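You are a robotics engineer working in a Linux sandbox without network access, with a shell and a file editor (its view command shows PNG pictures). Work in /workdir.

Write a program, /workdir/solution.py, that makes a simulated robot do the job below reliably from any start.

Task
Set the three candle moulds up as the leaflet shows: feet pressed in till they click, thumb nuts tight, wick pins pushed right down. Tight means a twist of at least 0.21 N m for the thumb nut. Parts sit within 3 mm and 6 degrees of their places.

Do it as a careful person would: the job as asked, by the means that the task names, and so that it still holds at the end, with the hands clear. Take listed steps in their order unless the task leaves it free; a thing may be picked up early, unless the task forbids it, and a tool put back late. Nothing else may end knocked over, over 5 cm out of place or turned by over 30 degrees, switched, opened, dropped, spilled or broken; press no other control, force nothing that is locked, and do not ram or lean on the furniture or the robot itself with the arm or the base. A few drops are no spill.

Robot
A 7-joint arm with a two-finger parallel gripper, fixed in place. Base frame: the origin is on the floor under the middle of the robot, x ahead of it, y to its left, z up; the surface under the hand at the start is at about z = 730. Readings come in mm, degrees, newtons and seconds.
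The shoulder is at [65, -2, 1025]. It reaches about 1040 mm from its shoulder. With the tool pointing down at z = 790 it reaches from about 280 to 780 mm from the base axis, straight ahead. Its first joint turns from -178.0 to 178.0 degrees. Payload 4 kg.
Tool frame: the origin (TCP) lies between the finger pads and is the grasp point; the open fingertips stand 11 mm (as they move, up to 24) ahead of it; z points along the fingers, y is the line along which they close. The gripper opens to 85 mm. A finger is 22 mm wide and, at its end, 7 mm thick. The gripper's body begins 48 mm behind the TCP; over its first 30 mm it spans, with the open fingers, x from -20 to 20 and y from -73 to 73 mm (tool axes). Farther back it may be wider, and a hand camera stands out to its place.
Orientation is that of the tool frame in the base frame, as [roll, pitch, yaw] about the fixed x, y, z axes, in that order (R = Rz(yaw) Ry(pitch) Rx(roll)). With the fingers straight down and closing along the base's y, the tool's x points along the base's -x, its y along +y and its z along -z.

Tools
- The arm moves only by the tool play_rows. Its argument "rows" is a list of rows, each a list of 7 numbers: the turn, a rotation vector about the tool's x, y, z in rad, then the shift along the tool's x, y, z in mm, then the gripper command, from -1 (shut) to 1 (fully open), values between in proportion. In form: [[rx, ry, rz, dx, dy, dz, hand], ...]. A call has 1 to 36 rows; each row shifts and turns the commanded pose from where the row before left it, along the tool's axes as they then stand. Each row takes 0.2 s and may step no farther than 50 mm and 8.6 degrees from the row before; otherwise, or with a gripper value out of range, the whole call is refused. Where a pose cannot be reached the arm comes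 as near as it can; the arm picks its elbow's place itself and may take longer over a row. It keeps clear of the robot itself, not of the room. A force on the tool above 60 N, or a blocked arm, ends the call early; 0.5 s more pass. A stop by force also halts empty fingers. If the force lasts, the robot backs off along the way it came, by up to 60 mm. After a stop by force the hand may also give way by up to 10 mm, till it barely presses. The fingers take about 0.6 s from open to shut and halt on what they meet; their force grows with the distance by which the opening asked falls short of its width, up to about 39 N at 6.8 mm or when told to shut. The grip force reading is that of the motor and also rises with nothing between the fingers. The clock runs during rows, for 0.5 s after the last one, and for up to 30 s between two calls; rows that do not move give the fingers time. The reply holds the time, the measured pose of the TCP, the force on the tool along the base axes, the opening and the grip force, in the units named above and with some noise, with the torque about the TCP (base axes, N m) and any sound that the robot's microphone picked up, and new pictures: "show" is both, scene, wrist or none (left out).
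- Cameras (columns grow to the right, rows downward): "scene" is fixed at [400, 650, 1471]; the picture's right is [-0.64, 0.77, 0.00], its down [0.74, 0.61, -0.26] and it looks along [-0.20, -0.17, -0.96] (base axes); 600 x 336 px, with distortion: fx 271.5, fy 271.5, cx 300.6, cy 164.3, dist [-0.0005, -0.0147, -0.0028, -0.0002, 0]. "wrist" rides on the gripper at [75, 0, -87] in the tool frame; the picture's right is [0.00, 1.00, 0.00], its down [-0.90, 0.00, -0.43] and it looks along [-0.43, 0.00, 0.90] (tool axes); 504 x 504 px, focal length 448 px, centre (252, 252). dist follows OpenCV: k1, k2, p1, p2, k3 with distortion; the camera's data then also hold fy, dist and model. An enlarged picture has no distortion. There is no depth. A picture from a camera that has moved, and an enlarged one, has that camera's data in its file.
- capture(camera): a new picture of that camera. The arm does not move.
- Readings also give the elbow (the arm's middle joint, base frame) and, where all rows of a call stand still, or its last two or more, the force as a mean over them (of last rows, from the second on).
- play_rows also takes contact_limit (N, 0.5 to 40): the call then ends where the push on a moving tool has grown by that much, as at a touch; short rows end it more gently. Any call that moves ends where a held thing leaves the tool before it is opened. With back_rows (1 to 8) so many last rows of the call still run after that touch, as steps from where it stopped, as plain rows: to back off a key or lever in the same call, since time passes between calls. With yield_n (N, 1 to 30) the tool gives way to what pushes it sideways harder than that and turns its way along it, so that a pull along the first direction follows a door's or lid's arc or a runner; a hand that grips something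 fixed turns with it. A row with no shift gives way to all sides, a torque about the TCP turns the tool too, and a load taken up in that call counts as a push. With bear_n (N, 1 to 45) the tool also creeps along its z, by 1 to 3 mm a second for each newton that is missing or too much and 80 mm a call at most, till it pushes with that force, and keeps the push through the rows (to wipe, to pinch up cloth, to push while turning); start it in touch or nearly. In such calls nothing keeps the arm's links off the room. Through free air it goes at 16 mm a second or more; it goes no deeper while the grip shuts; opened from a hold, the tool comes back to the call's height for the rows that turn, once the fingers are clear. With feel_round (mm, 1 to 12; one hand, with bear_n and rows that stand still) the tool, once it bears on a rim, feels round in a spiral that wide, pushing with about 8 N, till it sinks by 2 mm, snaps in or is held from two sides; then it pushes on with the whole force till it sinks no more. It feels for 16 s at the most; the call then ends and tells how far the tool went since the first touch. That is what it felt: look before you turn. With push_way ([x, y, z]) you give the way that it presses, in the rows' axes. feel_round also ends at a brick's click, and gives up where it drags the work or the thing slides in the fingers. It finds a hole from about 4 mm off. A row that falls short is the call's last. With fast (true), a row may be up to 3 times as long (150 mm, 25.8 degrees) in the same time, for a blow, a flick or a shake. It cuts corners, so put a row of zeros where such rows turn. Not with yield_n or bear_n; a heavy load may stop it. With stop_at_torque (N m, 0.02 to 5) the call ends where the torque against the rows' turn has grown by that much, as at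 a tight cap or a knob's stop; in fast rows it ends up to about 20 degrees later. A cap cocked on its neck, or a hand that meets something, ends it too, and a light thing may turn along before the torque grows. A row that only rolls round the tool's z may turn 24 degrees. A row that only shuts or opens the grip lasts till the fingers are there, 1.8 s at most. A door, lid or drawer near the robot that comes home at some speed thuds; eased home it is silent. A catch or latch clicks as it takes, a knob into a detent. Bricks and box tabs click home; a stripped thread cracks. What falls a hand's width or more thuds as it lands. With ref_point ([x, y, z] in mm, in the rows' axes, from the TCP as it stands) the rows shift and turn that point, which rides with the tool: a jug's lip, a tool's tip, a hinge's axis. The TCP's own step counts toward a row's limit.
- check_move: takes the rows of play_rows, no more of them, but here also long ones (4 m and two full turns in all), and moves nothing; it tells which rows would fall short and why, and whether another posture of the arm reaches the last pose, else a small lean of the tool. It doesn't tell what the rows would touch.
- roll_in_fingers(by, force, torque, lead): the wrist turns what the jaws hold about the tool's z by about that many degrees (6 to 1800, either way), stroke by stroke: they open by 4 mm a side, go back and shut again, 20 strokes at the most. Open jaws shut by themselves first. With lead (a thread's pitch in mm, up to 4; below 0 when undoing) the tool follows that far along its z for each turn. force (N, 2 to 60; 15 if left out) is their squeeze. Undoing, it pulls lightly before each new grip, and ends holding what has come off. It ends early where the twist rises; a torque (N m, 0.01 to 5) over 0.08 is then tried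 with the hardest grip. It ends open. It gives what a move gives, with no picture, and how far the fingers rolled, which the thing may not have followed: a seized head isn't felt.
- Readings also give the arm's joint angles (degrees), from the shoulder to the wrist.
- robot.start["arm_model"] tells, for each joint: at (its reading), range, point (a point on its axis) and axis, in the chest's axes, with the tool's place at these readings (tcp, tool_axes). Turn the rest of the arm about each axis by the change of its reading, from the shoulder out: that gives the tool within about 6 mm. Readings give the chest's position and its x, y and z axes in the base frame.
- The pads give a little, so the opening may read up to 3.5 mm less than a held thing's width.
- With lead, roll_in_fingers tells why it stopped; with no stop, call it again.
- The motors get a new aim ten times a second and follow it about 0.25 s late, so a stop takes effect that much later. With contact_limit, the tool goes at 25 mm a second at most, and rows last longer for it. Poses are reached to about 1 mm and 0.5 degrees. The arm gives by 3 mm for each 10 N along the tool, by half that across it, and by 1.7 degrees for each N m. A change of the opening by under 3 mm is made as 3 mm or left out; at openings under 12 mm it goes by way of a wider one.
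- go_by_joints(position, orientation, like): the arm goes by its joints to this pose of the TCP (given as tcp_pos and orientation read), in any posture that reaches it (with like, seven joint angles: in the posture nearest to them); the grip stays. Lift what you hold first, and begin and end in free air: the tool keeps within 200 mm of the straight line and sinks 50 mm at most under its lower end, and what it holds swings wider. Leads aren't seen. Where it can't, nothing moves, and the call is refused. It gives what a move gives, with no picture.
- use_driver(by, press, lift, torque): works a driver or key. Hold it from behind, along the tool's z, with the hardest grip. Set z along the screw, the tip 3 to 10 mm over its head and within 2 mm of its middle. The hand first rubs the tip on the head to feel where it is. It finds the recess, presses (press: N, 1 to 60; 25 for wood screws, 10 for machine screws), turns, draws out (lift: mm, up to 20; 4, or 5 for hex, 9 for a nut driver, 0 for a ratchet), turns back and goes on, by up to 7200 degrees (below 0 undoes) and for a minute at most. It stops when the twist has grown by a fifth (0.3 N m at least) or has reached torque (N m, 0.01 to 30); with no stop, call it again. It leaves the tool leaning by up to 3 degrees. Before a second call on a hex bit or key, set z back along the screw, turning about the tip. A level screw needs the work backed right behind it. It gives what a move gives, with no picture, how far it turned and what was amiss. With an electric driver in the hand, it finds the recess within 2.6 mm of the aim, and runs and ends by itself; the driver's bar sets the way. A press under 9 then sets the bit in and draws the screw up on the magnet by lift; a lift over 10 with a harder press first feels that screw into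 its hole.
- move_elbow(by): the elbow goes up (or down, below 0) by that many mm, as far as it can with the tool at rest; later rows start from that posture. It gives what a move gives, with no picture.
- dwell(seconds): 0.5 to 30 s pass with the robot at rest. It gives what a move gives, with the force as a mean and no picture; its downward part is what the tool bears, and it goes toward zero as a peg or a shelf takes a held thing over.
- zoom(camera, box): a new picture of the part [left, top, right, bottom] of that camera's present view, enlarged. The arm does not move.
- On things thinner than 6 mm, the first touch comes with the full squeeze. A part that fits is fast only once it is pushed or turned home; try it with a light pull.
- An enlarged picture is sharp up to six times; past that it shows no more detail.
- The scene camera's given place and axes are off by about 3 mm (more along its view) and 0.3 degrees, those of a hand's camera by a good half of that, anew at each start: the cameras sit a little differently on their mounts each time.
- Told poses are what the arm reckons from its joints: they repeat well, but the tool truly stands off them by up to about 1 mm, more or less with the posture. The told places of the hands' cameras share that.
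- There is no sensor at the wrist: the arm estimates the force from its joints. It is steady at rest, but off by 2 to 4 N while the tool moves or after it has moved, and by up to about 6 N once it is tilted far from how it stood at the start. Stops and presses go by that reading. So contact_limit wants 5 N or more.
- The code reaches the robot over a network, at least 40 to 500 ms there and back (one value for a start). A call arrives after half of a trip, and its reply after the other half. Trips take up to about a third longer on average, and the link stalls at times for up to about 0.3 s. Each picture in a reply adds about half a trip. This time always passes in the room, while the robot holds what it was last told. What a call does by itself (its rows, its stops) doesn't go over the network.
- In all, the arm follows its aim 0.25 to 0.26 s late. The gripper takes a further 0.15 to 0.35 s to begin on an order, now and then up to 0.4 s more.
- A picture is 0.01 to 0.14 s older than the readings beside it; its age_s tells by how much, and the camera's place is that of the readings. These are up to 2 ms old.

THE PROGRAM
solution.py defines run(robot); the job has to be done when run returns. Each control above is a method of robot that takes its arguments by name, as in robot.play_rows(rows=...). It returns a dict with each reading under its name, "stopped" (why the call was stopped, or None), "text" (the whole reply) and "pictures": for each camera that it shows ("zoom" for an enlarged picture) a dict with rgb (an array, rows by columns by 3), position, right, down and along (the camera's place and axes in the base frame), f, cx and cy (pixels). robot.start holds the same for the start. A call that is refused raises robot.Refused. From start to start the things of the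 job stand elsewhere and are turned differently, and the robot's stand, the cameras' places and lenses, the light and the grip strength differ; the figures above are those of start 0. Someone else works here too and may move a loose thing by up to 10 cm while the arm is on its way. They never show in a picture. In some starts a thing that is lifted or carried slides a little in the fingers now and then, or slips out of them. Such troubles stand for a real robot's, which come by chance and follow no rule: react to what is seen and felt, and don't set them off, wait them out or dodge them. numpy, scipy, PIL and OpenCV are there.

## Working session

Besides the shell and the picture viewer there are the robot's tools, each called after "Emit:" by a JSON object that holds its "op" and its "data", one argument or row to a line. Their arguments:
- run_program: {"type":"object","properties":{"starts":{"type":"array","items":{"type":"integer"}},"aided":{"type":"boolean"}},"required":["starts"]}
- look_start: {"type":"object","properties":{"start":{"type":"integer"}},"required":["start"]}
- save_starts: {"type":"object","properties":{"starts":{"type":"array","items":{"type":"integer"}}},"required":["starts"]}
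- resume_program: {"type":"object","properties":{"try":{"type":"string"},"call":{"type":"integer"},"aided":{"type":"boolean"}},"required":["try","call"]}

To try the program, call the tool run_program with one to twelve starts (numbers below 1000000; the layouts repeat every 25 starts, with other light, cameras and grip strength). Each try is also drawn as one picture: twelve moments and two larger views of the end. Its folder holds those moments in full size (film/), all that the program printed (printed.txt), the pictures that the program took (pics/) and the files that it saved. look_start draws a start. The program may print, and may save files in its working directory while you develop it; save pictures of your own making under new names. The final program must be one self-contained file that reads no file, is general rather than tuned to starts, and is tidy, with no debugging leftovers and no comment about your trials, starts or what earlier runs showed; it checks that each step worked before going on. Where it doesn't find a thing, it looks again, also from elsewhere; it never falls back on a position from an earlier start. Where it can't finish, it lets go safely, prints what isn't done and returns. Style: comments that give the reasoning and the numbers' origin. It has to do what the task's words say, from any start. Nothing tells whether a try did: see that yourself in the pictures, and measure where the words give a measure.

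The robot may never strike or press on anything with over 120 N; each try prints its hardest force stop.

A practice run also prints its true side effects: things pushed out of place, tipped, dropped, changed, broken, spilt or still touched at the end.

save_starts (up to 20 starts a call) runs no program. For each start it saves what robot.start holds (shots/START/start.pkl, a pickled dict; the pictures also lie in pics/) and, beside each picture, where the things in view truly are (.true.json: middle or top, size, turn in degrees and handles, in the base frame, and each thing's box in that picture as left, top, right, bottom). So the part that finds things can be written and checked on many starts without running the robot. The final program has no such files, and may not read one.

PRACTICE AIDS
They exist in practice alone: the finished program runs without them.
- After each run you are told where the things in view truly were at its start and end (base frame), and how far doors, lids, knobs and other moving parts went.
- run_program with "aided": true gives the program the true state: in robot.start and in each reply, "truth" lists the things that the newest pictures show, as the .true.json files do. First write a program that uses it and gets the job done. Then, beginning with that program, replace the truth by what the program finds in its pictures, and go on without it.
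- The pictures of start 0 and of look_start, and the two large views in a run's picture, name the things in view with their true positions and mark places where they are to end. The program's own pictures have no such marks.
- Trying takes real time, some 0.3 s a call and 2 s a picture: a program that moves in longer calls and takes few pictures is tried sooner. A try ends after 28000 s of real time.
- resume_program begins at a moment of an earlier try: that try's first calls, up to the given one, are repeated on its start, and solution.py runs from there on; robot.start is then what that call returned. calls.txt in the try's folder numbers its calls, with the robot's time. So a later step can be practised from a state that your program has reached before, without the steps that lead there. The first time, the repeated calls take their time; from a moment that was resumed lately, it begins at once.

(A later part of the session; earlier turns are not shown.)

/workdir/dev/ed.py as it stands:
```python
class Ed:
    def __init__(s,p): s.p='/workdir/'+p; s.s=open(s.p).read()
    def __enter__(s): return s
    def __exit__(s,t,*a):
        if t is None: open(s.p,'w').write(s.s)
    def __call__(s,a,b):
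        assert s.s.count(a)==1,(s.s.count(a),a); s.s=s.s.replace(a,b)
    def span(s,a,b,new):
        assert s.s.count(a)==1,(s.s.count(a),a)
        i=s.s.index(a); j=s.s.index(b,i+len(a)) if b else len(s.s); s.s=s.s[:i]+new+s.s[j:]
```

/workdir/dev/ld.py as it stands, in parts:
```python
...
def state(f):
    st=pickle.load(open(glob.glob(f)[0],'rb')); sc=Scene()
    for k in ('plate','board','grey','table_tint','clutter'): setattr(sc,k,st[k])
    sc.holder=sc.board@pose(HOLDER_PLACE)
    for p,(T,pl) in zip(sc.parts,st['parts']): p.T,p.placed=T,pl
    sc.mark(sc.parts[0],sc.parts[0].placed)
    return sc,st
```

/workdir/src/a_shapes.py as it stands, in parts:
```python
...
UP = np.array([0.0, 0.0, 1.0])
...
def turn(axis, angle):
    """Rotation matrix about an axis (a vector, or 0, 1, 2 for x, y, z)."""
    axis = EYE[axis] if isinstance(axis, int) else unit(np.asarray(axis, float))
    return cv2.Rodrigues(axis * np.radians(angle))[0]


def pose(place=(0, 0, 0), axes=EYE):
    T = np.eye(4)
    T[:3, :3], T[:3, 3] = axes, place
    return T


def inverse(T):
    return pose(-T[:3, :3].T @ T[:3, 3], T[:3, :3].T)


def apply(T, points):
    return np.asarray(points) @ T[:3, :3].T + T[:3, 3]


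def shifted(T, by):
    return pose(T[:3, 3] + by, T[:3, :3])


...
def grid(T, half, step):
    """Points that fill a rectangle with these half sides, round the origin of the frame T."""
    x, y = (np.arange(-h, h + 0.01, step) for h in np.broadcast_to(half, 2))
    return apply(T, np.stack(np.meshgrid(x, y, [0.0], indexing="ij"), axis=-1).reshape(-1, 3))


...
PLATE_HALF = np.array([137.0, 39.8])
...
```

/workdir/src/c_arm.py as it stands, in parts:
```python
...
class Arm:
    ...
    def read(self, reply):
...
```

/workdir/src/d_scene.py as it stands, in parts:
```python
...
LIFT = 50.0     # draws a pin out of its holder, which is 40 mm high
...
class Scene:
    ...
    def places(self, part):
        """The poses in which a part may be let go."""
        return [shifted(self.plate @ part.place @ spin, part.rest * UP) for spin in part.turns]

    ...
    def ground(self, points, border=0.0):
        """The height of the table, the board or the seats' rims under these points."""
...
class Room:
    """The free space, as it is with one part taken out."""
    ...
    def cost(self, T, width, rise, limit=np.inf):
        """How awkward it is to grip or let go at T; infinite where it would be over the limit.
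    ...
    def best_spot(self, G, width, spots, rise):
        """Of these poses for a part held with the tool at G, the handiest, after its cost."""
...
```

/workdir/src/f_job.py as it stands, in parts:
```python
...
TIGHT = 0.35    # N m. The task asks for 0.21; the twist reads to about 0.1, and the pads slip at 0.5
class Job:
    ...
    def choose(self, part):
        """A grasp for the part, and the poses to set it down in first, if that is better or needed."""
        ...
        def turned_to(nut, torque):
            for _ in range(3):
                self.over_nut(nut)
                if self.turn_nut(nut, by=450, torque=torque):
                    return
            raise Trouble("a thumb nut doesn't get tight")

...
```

```bash
cd /workdir && cat dev/hooks.py dev/build.sh dev/ld.py dev/resume.py dev/lg.sh dev/sl.py tmp/p8.py; ls runs | tail -20; df -h . | tail -1
```

```text
# ---- dev hooks ----
import pickle, time, traceback
np.set_printoptions(precision=2, suppress=True, linewidth=200)
STD = ('clock','tcp_pos','orientation','wrist_force','moment','gripper_width','grip_force','joint angles','elbow','chest position','chest axes')
def draw(v, items, k=1):
    im = cv2.resize(v.rgb, None, fx=k, fy=k, interpolation=cv2.INTER_CUBIC)
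    for sh, T in items:
        for p in outline(sh, T, v)[1]:
            cv2.circle(im, tuple(np.round(((p + .5) * k - .5) * 16).astype(int)), 10, (255, 0, 255), -1, cv2.LINE_AA, 4)
    return im
_n = [0]; _J = [None]; _T0 = time.time()
def show(tag, v, items=()):
    _n[0] += 1
    cv2.imwrite(f'v{_n[0]:03d}_{tag}.jpg', draw(v, items)[..., ::-1]); return f'[v{_n[0]}]'
def ps(T):
    return None if T is None else f"{T[:3,3].round(1)} y{heading(T[:3,0]):.1f} t{angle_between(T[:3,2],UP):.1f}"
def log(*a):
    r = _J[0].arm.robot
    with open('log.txt', 'a') as f: print(f'{r.n:4d} {r.t:6.0f}', *a, file=f)
class Spy:
    def __init__(s, robot): s.r = robot; s.start = robot.start; s.Refused = robot.Refused; s.n = 0; s.t = 0; s.truth = {}
    def __getattr__(s, name):
        def call(**kw):
            r = getattr(s.r, name)(**kw); s.n += 1; s.t = r.get('clock', s.t)
            extra = [l[:150] for l in r['text'].split('\n') if l.split(':')[0] not in STD and "joints allow" not in l and not l.startswith(("mean force", "picture", "truth")) and l.strip()]
            if 'tcp_pos' in r and (extra or name == 'roll_in_fingers'):
                log('     *', name, {k: (round(v, 2) if isinstance(v, float) else v) for k, v in kw.items() if k != 'rows'}, r['tcp_pos'], 'F', r['wrist_force'], 'w', r['gripper_width'], extra)
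            if 'tcp_pos' in r:
                with open('arm.txt', 'a') as f: print(s.n, name, len(kw.get('rows', [])), r['clock'], r['tcp_pos'], r['orientation'], r['wrist_force'], r['moment'], r['gripper_width'], r['joint angles'], r['stopped'], file=f)
            return r
        return call
def _wrap(cls, name, after=None, before=None):
    old = getattr(cls, name)
    def new(self, *a, **k):
        if before: before(self, *a)
        r = old(self, *a, **k)
        if after: after(self, r, *a)
        return r
    setattr(cls, name, new)
_V = []
def _looked(arm, v, *a):
    _V.append(v); del _V[:-2]
_wrap(Arm, 'look', _looked)
_measure, _find_part, _find_flat = measure, find_part, find_flat
_in = [0]
def measure(part, T, views, scene):
    m, A = _measure(part, T, views, scene)
    if not _in[0]: log('  gate', part.name, round(m, 2), 'moved', (apply(A, part.hold) - apply(T, part.hold)).round(1), 'tilt', round(angle_between(A[:3, 2], UP), 1), show('gate', views[0], [(part.shape, A)]))
    return m, A
def find_part(part, views, scene, spots, guesses):
    _in[0] = 1; t = time.time(); F = _find_part(part, views, scene, spots, guesses); _in[0] = 0
    log('  find', part.name, len(views), [(round(float(m), 2), apply(T, part.shape.middle).round().astype(int).tolist(), round(angle_between(T[:3, 2], UP))) for m, T in F[:1 if F and F[0][0] > SURE else 4]], f'{time.time()-t:.0f}s', [show('near', v, [(part.shape, F[0][1])] if F else []) for v in views] if len(views) < 3 else '')
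    return F
def find_flat(shape, views, spots, yaws):
    m, T = _find_flat(shape, views, spots, yaws); log('  flat', round(m, 2), ps(T)); return m, T
def _dump(j, tag):
    sc = j.scene
    pickle.dump(dict(n=j.arm.robot.n, mount=j.arm.mount, offset=j.arm.offset, opening=j.arm.opening, sounds=j.arm.sounds, plate=sc.plate, board=sc.board, grey=sc.grey, table_tint=sc.table_tint, clutter=sc.clutter.astype(np.float32), parts=[(p.T, p.placed) for p in sc.parts], done=[p.done for p in sc.parts], tight=j.tight), open(f'state_{j.arm.robot.n:04d}_{tag}.pkl', 'wb'))
def _saved(j, views):
    pickle.dump([(v.rgb, v.f, v.centre, v.told, v.hand) for v in views], open(f'views_{j.arm.robot.n:04d}.pkl', 'wb'))
_wrap(Job, 'survey', _saved)
_wrap(Job, 'take_stock', lambda j, r: log('stock', 'mount', j.arm.mount[:3, 3], ps(j.scene.plate), len(j.scene.clutter)))
_wrap(Job, 'attend_to', None, lambda j, p, s: (_dump(j, p.kind), log('==', p.name, ps(p.T), f'real {time.time()-_T0:.0f}s')))
_wrap(Job, 'choose', lambda j, r, p: log('  grasp', tuple(map(float, r[0].style)), 'staged' if r[1] else 'direct', 'lean', round(angle_between((p.T @ r[0].T)[:3, 2], -UP))))
_wrap(Job, 'take', lambda j, r, p: log('  took', j.arm.width))
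_wrap(Job, 'recover', None, lambda j, p, t: log('!! TROUBLE', repr(t), ' < '.join(f'{f.name}:{f.lineno}' for f in traceback.extract_tb(t.__traceback__)[::-1] if f.name != 'new')))
_mh = Job.measure_held
def _held(j, views):
    was = j.in_hand
    try: _mh(j, views)
    finally:
        T = j.arm.tool @ j.in_hand; covers = [v.cover for v in views]
        for v in views: v.cover = v.hand
        log('  held', np.round(agreement(j.held.shape, T, views), 2), 'slid', (apply(j.in_hand, j.held.hold) - apply(was, j.held.hold)).round(1), round(turn_between(was, j.in_hand), 1), [show('held', v, [(j.held.shape, T)]) for v in views])
        for v, c in zip(views, covers): v.cover = c
Job.measure_held = _held
_mp = Job.measure_plate
def _plate(j, views):
    was = j.scene.plate
    try: _mp(j, views)
    finally:
        a = agreement(j.scene.assembly, j.scene.plate, views)
        if a[0] < .62 or distance(was, j.scene.plate) > 1.2: log('  plate', np.round(a, 2), 'moved', (j.scene.plate - was)[:3, 3].round(1), show('plate', views[0], [(j.scene.assembly, j.scene.plate)]))
Job.measure_plate = _plate
_ins = Job.inspect
_ag = agreement; _A = [None]
def agreement(shape, T, views):
    a = _ag(shape, T, views)
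    if _A[0] is None or shape is not _A[0][2] or a[0] > _A[0][0][0]: _A[0] = a, T, shape
    return a
def _inspect(j, p):
    r = None
    try:
        r = _ins(j, p); return r
    finally:
        a, T, _ = _A[0]; log('  inspect', r if r is None else round(r, 2), np.round(a, 2), ps(inverse(j.scene.plate @ p.place) @ T), show('inspect', _V[-1], [(p.shape, T)]))
_wrap(Job, 'press', lambda j, r, *a: log('  pressed', round(r, 2)))
Job.inspect = _inspect
_wrap(Arm, 'glide', lambda a, r, g, h: h[-1] < 3 and log('  glide miss', (a.tool - g)[:3, 3].round(2), round(turn_between(a.tool, g), 2)))
_init = Job.__init__
def _new(j, robot):
    _J[0] = j; _init(j, Spy(robot))
Job.__init__ = _new
#!/bin/bash
# dev/build.sh [extra files]  -> solution.py
cd /workdir; cat src/*.py "$@" > solution.py; python -c "compile(open('solution.py').read(),'s','exec')"
import sys,pickle,glob,time;sys.path.insert(0,'/workdir/dev')
from mont import mont
src=''.join(open(f).read() for f in sorted(glob.glob('/workdir/src/*.py')))
exec(compile(src,'src','exec'))
np.set_printoptions(precision=2,suppress=True,linewidth=180)
def load(s,run='009'):
    L=pickle.load(open(f'/workdir/runs/{run}_start{s}/log.pkl','rb'));T={}
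    for e in L:
        for t in e['truth'] or []: T[(t['name'],tuple(t['centre']))]=t
    return L,list(T.values())
def draw(v,items,k=1):
    im=cv2.resize(v.rgb,None,fx=k,fy=k,interpolation=cv2.INTER_CUBIC)
    for sh,T in items:
        for p in outline(sh,T,v)[1]:
            cv2.circle(im,tuple(np.round(((p+.5)*k-.5)*16).astype(int)),10,(255,0,255),-1,cv2.LINE_AA,4)
    return im
def mk(e):
    v=View(e['pic']); tool=v.told@inverse(CAMERA); v.hand=v.cover=apply(tool,box_faces(hand_boxes(e['w'])[:8])); return v
def base(s):
    L,T=load(s); t=[t for t in T if t['name']=='mould base plate'][0]
    P=pose([*t['centre'][:2],739],turn(2,t['yaw']))
    vs=[mk(e) for e in L if e['tag'] in('survey','cal')]
    P=fit(PLATE,P,vs,doubt=(8,8,3,.01,.01,5)); m,P=calibrate(vs,P)
    sc=Scene(); sc.plate=P; vs=vs[:8]
    sc.board=fit(BOARD,P@pose([0,-30,-9]),vs,FLAT,WIDE); sc.holder=sc.board@pose([0,134,9])
    g=grid(sc.board@pose(9*UP),BOARD_HALF-10,10)
    sc.grey=np.median(np.concatenate([pick_up(v.tint,v.project(g))[v.sees(g)] for v in vs]),axis=0)
    g=grid(sc.board,BOARD_HALF+30,10); g=g[sc.ground(g,8)==730]
    sc.table_tint=np.median(np.concatenate([pick_up(v.tint,v.project(g))[v.sees(g)] for v in vs]),axis=0)
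    return sc,vs,T
def tname(t): return t['name'].replace('mould ','').replace('wick bridge','bridge')
def crops(shape,T,vs,half=60,k=3,about=None):
    out=[]
    for v in vs:
        c=apply(T,shape.middle if about is None else about)
        if not v.sees(c[None])[0]: continue
        im=cv2.resize(v.rgb,None,fx=k,fy=k,interpolation=cv2.INTER_CUBIC)
        _,px,n=outline(shape,T,v); off=edge_offsets(v,px,n,2) if len(px) else []
        for p,o in zip(px,off): cv2.circle(im,tuple(np.round(((p+.5)*k-.5)*16).astype(int)),14,(0,255,0) if abs(o)<1 else (255,0,0),-1,cv2.LINE_AA,4)
        out.append(cv2.getRectSubPix(im,(2*half*k,2*half*k),tuple(map(float,v.project(c)*k))))
    return out
import json
from PIL import Image
def pics(run,w=85):
    out=[]
    for f in sorted(glob.glob(f'/workdir/runs/{run}/pics/*_wrist.json'))[1:]:
        j=json.load(open(f)); j['rgb']=np.array(Image.open(f[:-5]+'.png').convert('RGB'))
        out.append(mk(dict(pic=j,w=w)))
    return out
def ps(T):
    return None if T is None else f"{T[:3,3].round(1)} y{heading(T[:3,0]):.1f} t{angle_between(T[:3,2],UP):.1f}"
def state(f):
    st=pickle.load(open(glob.glob(f)[0],'rb')); sc=Scene()
    for k in ('plate','board','grey','table_tint','clutter'): setattr(sc,k,st[k])
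    sc.holder=sc.board@pose(HOLDER_PLACE)
    for p,(T,pl) in zip(sc.parts,st['parts']): p.T,p.placed=T,pl
    sc.mark(sc.parts[0],sc.parts[0].placed)
    return sc,st
"""python dev/resume.py runs/NNN_startS/state_CCCC_kind.pkl [extra.py] -> dev build that resumes from that state"""
import sys,base64,zlib,subprocess,glob
b=base64.b64encode(zlib.compress(open(glob.glob(sys.argv[1])[0],'rb').read())).decode()
open('/workdir/tmp/resume_snip.py','w').write(f'''
import base64, zlib
def _resume(j):
    st = pickle.loads(zlib.decompress(base64.b64decode("{b}"))); sc = j.scene; a = j.arm
    for k in ('plate','board','grey','table_tint','clutter'): setattr(sc, k, st[k])
    sc.holder = sc.board @ pose(HOLDER_PLACE)
    for p, (T, pl), d in zip(sc.parts, st['parts'], st['done']): p.T, p.placed, p.done = T, pl, d
    sc.mark(sc.parts[0], sc.parts[0].placed); j.tight = st['tight']
    a.mount, a.offset, a.opening = st['mount'], st['offset'], st['opening']; a.tool = a.told @ a.offset; a.stopped = None
    a.robot.n = st['n']
Job.take_stock = _resume
''')
subprocess.run(['/workdir/dev/build.sh','dev/hooks.py','tmp/resume_snip.py']+sys.argv[2:])
#!/bin/bash
# compact log
sed -e 's/; the commanded pose[^]]*//' -e 's/stopped in row \([0-9]*\): the force on the tool changed by as much as was asked/TOUCH\1/' -e "s/play_rows //; s/'contact_limit'/cl/; s/roll_in_fingers/roll/; s/'lead': 1.25, //" -e "s/['\"]//g; s/  */ /g; s/\[v\([0-9]*\)\]/v\1/g" runs/$1/log.txt | cut -c1-${2:-200}
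import sys,re,glob
for d in sorted(sum([glob.glob(f'runs/{a}_start*') for a in sys.argv[1:]],[])):
    out=[];name='';n=0
    for l in open(d+'/log.txt'):
        if '==' in l: name=re.search(r'== ([a-z -]+)',l)[1].strip()
        if 'grasp' in l: g=re.search(r'\((.*?)\)',l)[1].replace('.0','').replace(' ','')
        if ' took' in l: n+=1
        m=re.search(r'slid \[(.*?)\] ([\d.]+)',l)
        if m:
            v=list(map(float,m[1].split()))
            if max(map(abs,v))>1.4 or float(m[2])>3: out.append(f'#{n} {name}({g}) {v} {m[2]}')
        if 'left the tool' in l: out.append(f'#{n} {name}({g}) DROP')
    print(d[5:],n,'; '.join(out))
exec(open('dev/ld.py').read())
class J: pass
for f in sys.argv[1:]:
  sc,st=state(f'runs/{f}/state_00*_foot.pkl' if 0 else sorted(glob.glob(f'runs/{f}/state_*'))[0]); j=J(); j.scene=sc; print('##',f)
  for p in sc.parts:
    t0=time.time(); out=''
    for k in range(4):
        room=Room(sc,p)
        try: g,spots=Job.choose(j,p)
        except Trouble as e: out+=str(e); break
        sp=spots or sc.places(p); c,spot=room.best_spot(g.T,g.width,sp,20 if spots else p.entry-p.rest+20)
        out+=f" {tuple(int(x) for x in g.style[1:])} {room.cost(p.T@g.T,g.width,LIFT):.1f}+{c:.1f}{' S' if spots else ''}"
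        p.T=spot
        if not spots: p.T=shifted(spot,-p.rest*UP); sc.mark(p,True); break
    print(f'{p.name[:12]:12s}',out,f'{time.time()-t0:.0f}s')
014_start19
015_start19
016_start19
017_start19
018_start19
019_start19
020_start19
021_start19
022_start19
023_start19
024_start10
024_start19
025_start10
025_start19
026_start1
026_start14
026_start18
026_start2
026_start20
026_start22
/dev/vda        252G  2.4G   79G   3% /
```

```bash
cd /workdir && dev/lg.sh 026_start18 260 | awk '$1>=385 && $1<=470' | head -70; ls runs/026_start18/state_*; cat runs/026_start18/printed.txt | tail -5; ls runs/026_start18 | grep -v '^v[0-9]' | head -30
```

```text
 386 940 glide miss [ 0.21 -0.75 0.25] 0.2
 387 955 * roll {by: 450, torque: 0.05} [500.9, 295.3, 893.2] F [-0.4, 0.3, -1.2] w 44.6 [fingers rolled: 71.0, strokes: 3, stopped: the twist at the wrist rose to the torque asked for]
 392 963 inspect -0.73 [ 0.89 156. ] [-0.1 -0.3 -0.7] y38.0 t0.5 v56
 396 968 glide miss [-0.55 -0.63 -0.79] 0.05
 397 975 * roll {by: -70} [500.7, 294.6, 893.1] F [-0.9, -1.4, -0.3] w 44.6 [fingers rolled: -70.0, strokes: 2]
 401 981 inspect 0.95 [ 0.88 156. ] [-0.1 -0.1 1. ] y138.0 t0.2 v57
 405 986 glide miss [-0.16 0.39 -1.2 ] 0.17
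 406 1019 * roll {by: 450, torque: 0.05} [501.0, 543.6, 891.4] F [-0.1, 0.7, -0.9] w 44.6 [fingers rolled: 276.0, strokes: 4, stopped: the twist at the wrist rose to the torque asked for]
 410 1025 inspect -0.48 [ 0.87 156. ] [ 0. -0.3 -0.5] y44.7 t0.4 v58
 414 1030 glide miss [ 0.35 0.22 -0.35] 0.3
 415 1045 * roll {by: 450, torque: 0.2} [500.7, 295.2, 891.7] F [-1.8, 0.4, 0.7] w 29.2 [heard: pop, fingers rolled: 107.0, strokes: 3, stopped: it has come off its thread and is still held]
 416 1046 * {} [500.8, 295.2, 891.8] F [-1.6, 0.0, 0.8] w 40.3 [heard: snap]
 420 1052 inspect -0.73 [ 0.87 156. ] [ 0.1 -0.3 -0.7] y46.5 t0.3 v59
 424 1057 glide miss [-0.5 -0.11 -0.6 ] 0.31
 425 1069 * roll {by: 450, torque: 0.2} [499.9, 295.2, 892.3] F [-1.9, 0.6, -0.6] w 43.9 [fingers rolled: 1.0, strokes: 2, stopped: the twist at the wrist rose to the torque asked for]
 429 1075 inspect 0.21 [ 0.87 156. ] [-0.3 -0.1 0.2] y145.1 t0.3 v60
 433 1080 glide miss [ 0.44 -0.24 0.2 ] 0.18
 434 1095 * roll {by: 450, torque: 0.35} [500.6, 543.2, 891.3] F [-1.3, -1.0, 0.0] w 45.4 [fingers rolled: 47.0, strokes: 2, stopped: the twist at the wrist rose to the torque asked for]
 438 1102 inspect -0.63 [ 0.88 156. ] [ 0. -0.1 -0.6] y45.9 t0.4 v61
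 442 1106 glide miss [-0.05 -0.01 -0.22] 0.18
 443 1118 * roll {by: 450, torque: 0.35} [500.2, 295.2, 893.1] F [-1.6, 0.6, -1.1] w 43.9 [fingers rolled: 1.0, strokes: 2, stopped: the twist at the wrist rose to the torque asked for]
 447 1125 inspect -0.32 [ 0.76 156. ] [ 0. -0.2 -0.3] y135.0 t0.3 v62
 451 1130 glide miss [-0.13 0.31 0.49] 0.05
 452 1142 * roll {by: 450, torque: 0.35} [500.7, 543.6, 892.8] F [-1.3, -1.0, -1.5] w 43.9 [fingers rolled: 1.0, strokes: 2, stopped: the twist at the wrist rose to the torque asked for]
 457 1148 inspect 0.4 [ 0.82 156. ] [-0.4 0. 0.4] y124.8 t0.1 v63
 457 1148 == wick pin [605.7 420.3 739. ] y-90.1 t0.9 real 892s
 457 1148 grasp (0.0, 7.5, 1.0, 0.0) direct lean 7
 460 1158 gate wick pin 0.61 moved [-0.1 0. 0. ] tilt 0.3 v64
 466 1167 took 14.8
 469 1170 held [ 0.87 171. ] slid [-0.3 0.2 2.8] 1.5 [v65, v66]
runs/026_start18/state_0033_foot.pkl
runs/026_start18/state_0081_foot.pkl
runs/026_start18/state_0114_foot.pkl
runs/026_start18/state_0147_tube.pkl
runs/026_start18/state_0170_tube.pkl
runs/026_start18/state_0193_tube.pkl
runs/026_start18/state_0216_bridge.pkl
runs/026_start18/state_0255_nut.pkl
runs/026_start18/state_0311_nut.pkl
runs/026_start18/state_0368_nut.pkl
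runs/026_start18/state_0457_pin.pkl
runs/026_start18/state_0491_pin.pkl
runs/026_start18/state_0611_pin.pkl
Trouble: the wick pin doesn't go in
The moulds are set up.
arm.txt
calls.txt
film
film.png
log.txt
pics
printed.txt
solution.py
state_0033_foot.pkl
state_0081_foot.pkl
state_0114_foot.pkl
state_0147_tube.pkl
state_0170_tube.pkl
state_0193_tube.pkl
state_0216_bridge.pkl
state_0255_nut.pkl
state_0311_nut.pkl
state_0368_nut.pkl
state_0457_pin.pkl
state_0491_pin.pkl
state_0611_pin.pkl
views_0021.pkl
```

```bash
cd /workdir && for s in 1 2 20 22; do echo "## $s"; dev/lg.sh 026_start$s 230 | grep -E "roll|pop|snap" | tail -9; done
```

```text
## 1
 371 841 * roll {by: np.float64(362.01), torque: 0.08} [500.6, 246.0, 893.3] F [-1.2, -0.9, 1.1] w 44.9 [fingers rolled: 362.0, strokes: 3]
 385 891 * roll {by: 450, torque: 0.05} [499.7, 246.2, 892.5] F [-1.5, -1.9, -1.2] w 45.2 [fingers rolled: 265.0, strokes: 4, stopped: the twist at the wrist rose to the torque asked for]
 395 909 * roll {by: -70} [500.2, 246.2, 893.5] F [-0.8, -1.1, -0.6] w 44.9 [fingers rolled: -70.0, strokes: 2]
 404 936 * roll {by: 450, torque: 0.05} [500.6, 493.7, 893.8] F [-2.4, -0.3, -1.5] w 44.5 [fingers rolled: 65.0, strokes: 2, stopped: the twist at the wrist rose to the torque asked for]
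 413 962 * roll {by: 450, torque: 0.2} [500.2, 245.9, 893.2] F [-1.5, -0.1, -0.8] w 44.5 [fingers rolled: 86.0, strokes: 3, stopped: the twist at the wrist rose to the torque asked for]
 422 987 * roll {by: 450, torque: 0.35} [500.7, 493.9, 892.9] F [-0.5, -1.9, -0.4] w 45.2 [fingers rolled: 11.0, strokes: 2, stopped: the twist at the wrist rose to the torque asked for]
 431 1007 * roll {by: 450, torque: 0.35} [500.7, 246.4, 892.3] F [-0.7, 0.6, 0.6] w 29.2 [fingers rolled: 26.0, strokes: 2, stopped: it has come off its thread and is still held]
 441 1030 * roll {by: 450, torque: 0.35} [499.9, 245.9, 892.3] F [-1.7, -0.9, 0.6] w 44.5 [fingers rolled: 17.0, strokes: 2, stopped: the twist at the wrist rose to the torque asked for]
 450 1051 * roll {by: 450, torque: 0.35} [501.0, 493.8, 893.2] F [-1.3, -2.6, -0.7] w 44.5 [fingers rolled: 17.0, strokes: 2, stopped: the twist at the wrist rose to the torque asked for]
## 2
 370 842 * roll {by: np.float64(361.93), torque: 0.08} [450.3, 245.2, 893.2] F [-0.9, -1.0, 0.9] w 44.9 [fingers rolled: 362.0, strokes: 3]
 384 892 * roll {by: 450, torque: 0.05} [450.8, 245.5, 892.6] F [1.3, 0.5, 0.4] w 44.9 [fingers rolled: 275.0, strokes: 4, stopped: the twist at the wrist rose to the torque asked for]
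 394 910 * roll {by: -70} [450.9, 245.2, 892.4] F [0.4, -1.6, -1.6] w 44.6 [fingers rolled: -70.0, strokes: 2]
 403 947 * roll {by: 450, torque: 0.05} [451.3, 494.0, 892.8] F [0.8, 0.4, 0.2] w 44.6 [fingers rolled: 164.0, strokes: 5, stopped: the twist at the wrist rose to the torque asked for]
 412 976 * roll {by: 450, torque: 0.2} [451.2, 245.5, 893.1] F [1.8, -1.9, -0.2] w 44.9 [fingers rolled: 96.0, strokes: 3, stopped: the twist at the wrist rose to the torque asked for]
 421 1000 * roll {by: 450, torque: 0.35} [451.1, 493.7, 893.6] F [-2.6, 0.4, 0.9] w 45.2 [fingers rolled: 17.0, strokes: 2, stopped: the twist at the wrist rose to the torque asked for]
 430 1015 * roll {by: 450, torque: 0.35} [450.7, 245.5, 892.3] F [-1.5, -0.4, 2.3] w 29.0 [fingers rolled: 46.0, strokes: 1, stopped: it has come off its thread and is still held]
 440 1038 * roll {by: 450, torque: 0.35} [450.1, 245.5, 891.6] F [0.9, 0.4, 0.8] w 45.2 [fingers rolled: 1.0, strokes: 2, stopped: the twist at the wrist rose to the torque asked for]
 449 1061 * roll {by: 450, torque: 0.35} [451.4, 493.7, 892.4] F [0.5, -1.2, 1.8] w 44.6 [fingers rolled: 27.0, strokes: 2, stopped: the twist at the wrist rose to the torque asked for]
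## 20
 389 922 * roll {by: 450, torque: 0.05} [454.5, 500.4, 893.9] F [0.3, -0.6, 0.9] w 44.5 [fingers rolled: 2.0, strokes: 2, stopped: the twist at the wrist rose to the torque asked for]
 399 938 * roll {by: -70} [454.3, 500.2, 892.7] F [0.3, -0.4, 1.1] w 44.7 [fingers rolled: -70.0, strokes: 2]
 408 984 * roll {by: 450, torque: 0.05} [206.0, 500.4, 893.0] F [0.1, -0.4, 1.8] w 44.7 [fingers rolled: 343.0, strokes: 4, stopped: the twist at the wrist rose to the torque asked for]
 417 1009 * roll {by: 450, torque: 0.2} [454.6, 500.1, 892.1] F [-0.3, 0.0, -0.1] w 29.1 [fingers rolled: 91.0, strokes: 3, stopped: it has come off its thread and is still held]
 427 1033 * roll {by: 450, torque: 0.2} [454.5, 500.5, 892.3] F [-0.5, -0.7, 1.4] w 45.2 [fingers rolled: 12.0, strokes: 2, stopped: the twist at the wrist rose to the torque asked for]
 436 1048 * roll {by: 450, torque: 0.35} [205.6, 499.6, 892.3] F [-0.3, -0.5, 1.5] w 28.9 [fingers rolled: 36.0, strokes: 1, stopped: it has come off its thread and is still held]
 446 1076 * roll {by: 450, torque: 0.35} [206.4, 500.1, 892.7] F [-0.5, -0.5, 0.7] w 44.5 [fingers rolled: 69.0, strokes: 2, stopped: the twist at the wrist rose to the torque asked for]
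 455 1098 * roll {by: 450, torque: 0.35} [453.6, 499.9, 892.6] F [0.7, -1.1, 1.5] w 45.2 [fingers rolled: 12.0, strokes: 2, stopped: the twist at the wrist rose to the torque asked for]
 464 1121 * roll {by: 450, torque: 0.35} [205.9, 499.8, 892.2] F [0.0, -1.1, -0.2] w 45.2 [fingers rolled: 17.0, strokes: 2, stopped: the twist at the wrist rose to the torque asked for]
## 22
 347 786 * roll {by: np.float64(419.81), torque: 0.08} [600.7, -54.2, 892.6] F [1.6, -0.7, -0.8] w 44.4 [fingers rolled: 420.0, strokes: 4]
 361 842 * roll {by: 450, torque: 0.05} [600.6, -54.0, 892.8] F [1.2, -0.1, -0.6] w 44.4 [fingers rolled: 265.0, strokes: 6, stopped: the twist at the wrist rose to the torque asked for]
 371 858 * roll {by: -70} [600.6, -53.3, 893.4] F [-0.4, -0.7, -0.8] w 44.4 [fingers rolled: -70.0, strokes: 2]
 380 899 * roll {by: 450, torque: 0.05} [600.1, 194.8, 891.6] F [-0.3, -0.7, 0.2] w 44.9 [fingers rolled: 306.0, strokes: 4, stopped: the twist at the wrist rose to the torque asked for]
 389 924 * roll {by: 450, torque: 0.2} [600.6, -53.9, 892.3] F [1.3, 1.5, 0.1] w 44.9 [fingers rolled: 48.0, strokes: 2, stopped: the twist at the wrist rose to the torque asked for]
 398 941 * roll {by: 450, torque: 0.35} [600.9, 194.1, 892.7] F [1.5, 0.1, -1.1] w 29.2 [fingers rolled: 60.0, strokes: 1, stopped: it has come off its thread and is still held]
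 408 966 * roll {by: 450, torque: 0.35} [599.8, 193.3, 892.8] F [0.9, -0.7, -1.8] w 44.4 [fingers rolled: 27.0, strokes: 2, stopped: the twist at the wrist rose to the torque asked for]
 417 990 * roll {by: 450, torque: 0.35} [601.5, -53.3, 892.7] F [0.9, -1.7, -1.8] w 45.1 [fingers rolled: 31.0, strokes: 2, stopped: the twist at the wrist rose to the torque asked for]
 426 1012 * roll {by: 450, torque: 0.35} [601.4, 194.3, 892.3] F [-0.1, -0.2, -1.2] w 44.4 [fingers rolled: 1.0, strokes: 2, stopped: the twist at the wrist rose to the torque asked for]
```

```bash
cd /workdir && python - <<'E'
import sys; sys.path.insert(0,'dev')
from ed import Ed
with Ed('src/f_job.py') as r:
    r("""        for nut, torque in ((other, 0.05), (one, 0.2), (other, TIGHT), (one, TIGHT), (other, TIGHT)):
            turned_to(nut, torque)
""","""        for nut, torque in zip(itertools.cycle((other, one)), (0.05, 0.12, 0.2) + 4 * (TIGHT,)):
            turned_to(nut, torque)
""")
    r("""tightened by turns, till neither gives any more.""","""tightened by turns, in small steps. The last round checks that neither has come loose.""")
with Ed('src/d_scene.py') as r:
    r('"nut": 6}','"nut": 4}')
E
cat > tmp/p9.py <<'E'
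# dropped parts: how often can the planner get them back?
exec(open('dev/ld.py').read())
class J: pass
rng=np.random.default_rng(int(sys.argv[1]))
runs=['026_start1','026_start14','026_start18','026_start2','026_start20','026_start22']
for it in range(int(sys.argv[2])):
    run=rng.choice(runs); fs=sorted(glob.glob(f'runs/{run}/state_*')); f=rng.choice(fs)
    sc,st=state(f); j=J(); j.scene=sc
    todo=[p for p,d in zip(sc.parts,st.get('done',[p.placed for p in sc.parts])) if not d and not p.placed]
    if not todo: continue
    p=todo[0]; a=p.T[:3,3].copy(); b=apply(sc.plate@p.place,[0,0,0])
    others=cKDTree(np.r_[Room(sc,p).points,grid(shifted(sc.plate,6*UP),PLATE_HALF,4)])
    for _ in range(200):
        tilt=rng.choice({'pin':[90],'bridge':[0,90]}.get(p.kind,[0,90,180]))
        R=turn(2,rng.uniform(0,360))@turn(0,tilt)
        xy=(a+(b-a)*rng.uniform()+rng.normal(0,40,3))[:2]
        T=pose([*(xy-(R@p.shape.middle)[:2]),0],R)
        c=apply(T,p.shape.cloud); g=sc.ground(c)
        T[2,3]=(g-c[:,2]).max()
        if g.max()<745 and np.ptp(g)<1 and others.query(apply(T,p.shape.cloud))[0].min()>3: break
    else: continue
    p.T=T; t0=time.time(); out=f'{run[9:]:3s} {p.name[:12]:12s} t{tilt:3d} at{apply(inverse(sc.plate),apply(T,p.shape.middle)).round()} gap{others.query(apply(T,p.shape.cloud))[0].min():.0f}'
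    for k in range(6):
        room=Room(sc,p)
        try: g,spots=Job.choose(j,p)
        except Trouble as e: out+=' FAIL'; break
        sp=spots or sc.places(p); c,spot=room.best_spot(g.T,g.width,sp,20 if spots else p.entry-p.rest+20)
        out+=f" {tuple(int(x) for x in g.style[1:])}{room.cost(p.T@g.T,g.width,LIFT):.0f}+{c:.0f}{'S' if spots else ''}"
        p.T=spot
        if not spots: break
    else: out+=' LOOP'
    print(out,f'{time.time()-t0:.0f}s',flush=True)
E
(python tmp/p9.py 1 45 > tmp/p9a.txt 2>&1 &) ; (python tmp/p9.py 2 45 > tmp/p9b.txt 2>&1 &) ; dev/build.sh dev/hooks.py; sleep 60; cat tmp/p9a.txt | head
```

```text
18  bridge       t 90 at[  50. -121.   12.] gap26 FAIL 3s
14  square foot  t180 at[-164.  -19.   14.] gap5 (-172, 0, 6)11+1S (-180, 0, 0)1+1S (-180, 0, 0)1+1S (-180, 0, 0)1+1S (-180, 0, 0)1+1S (-180, 0, 0)1+1S LOOP 33s
```

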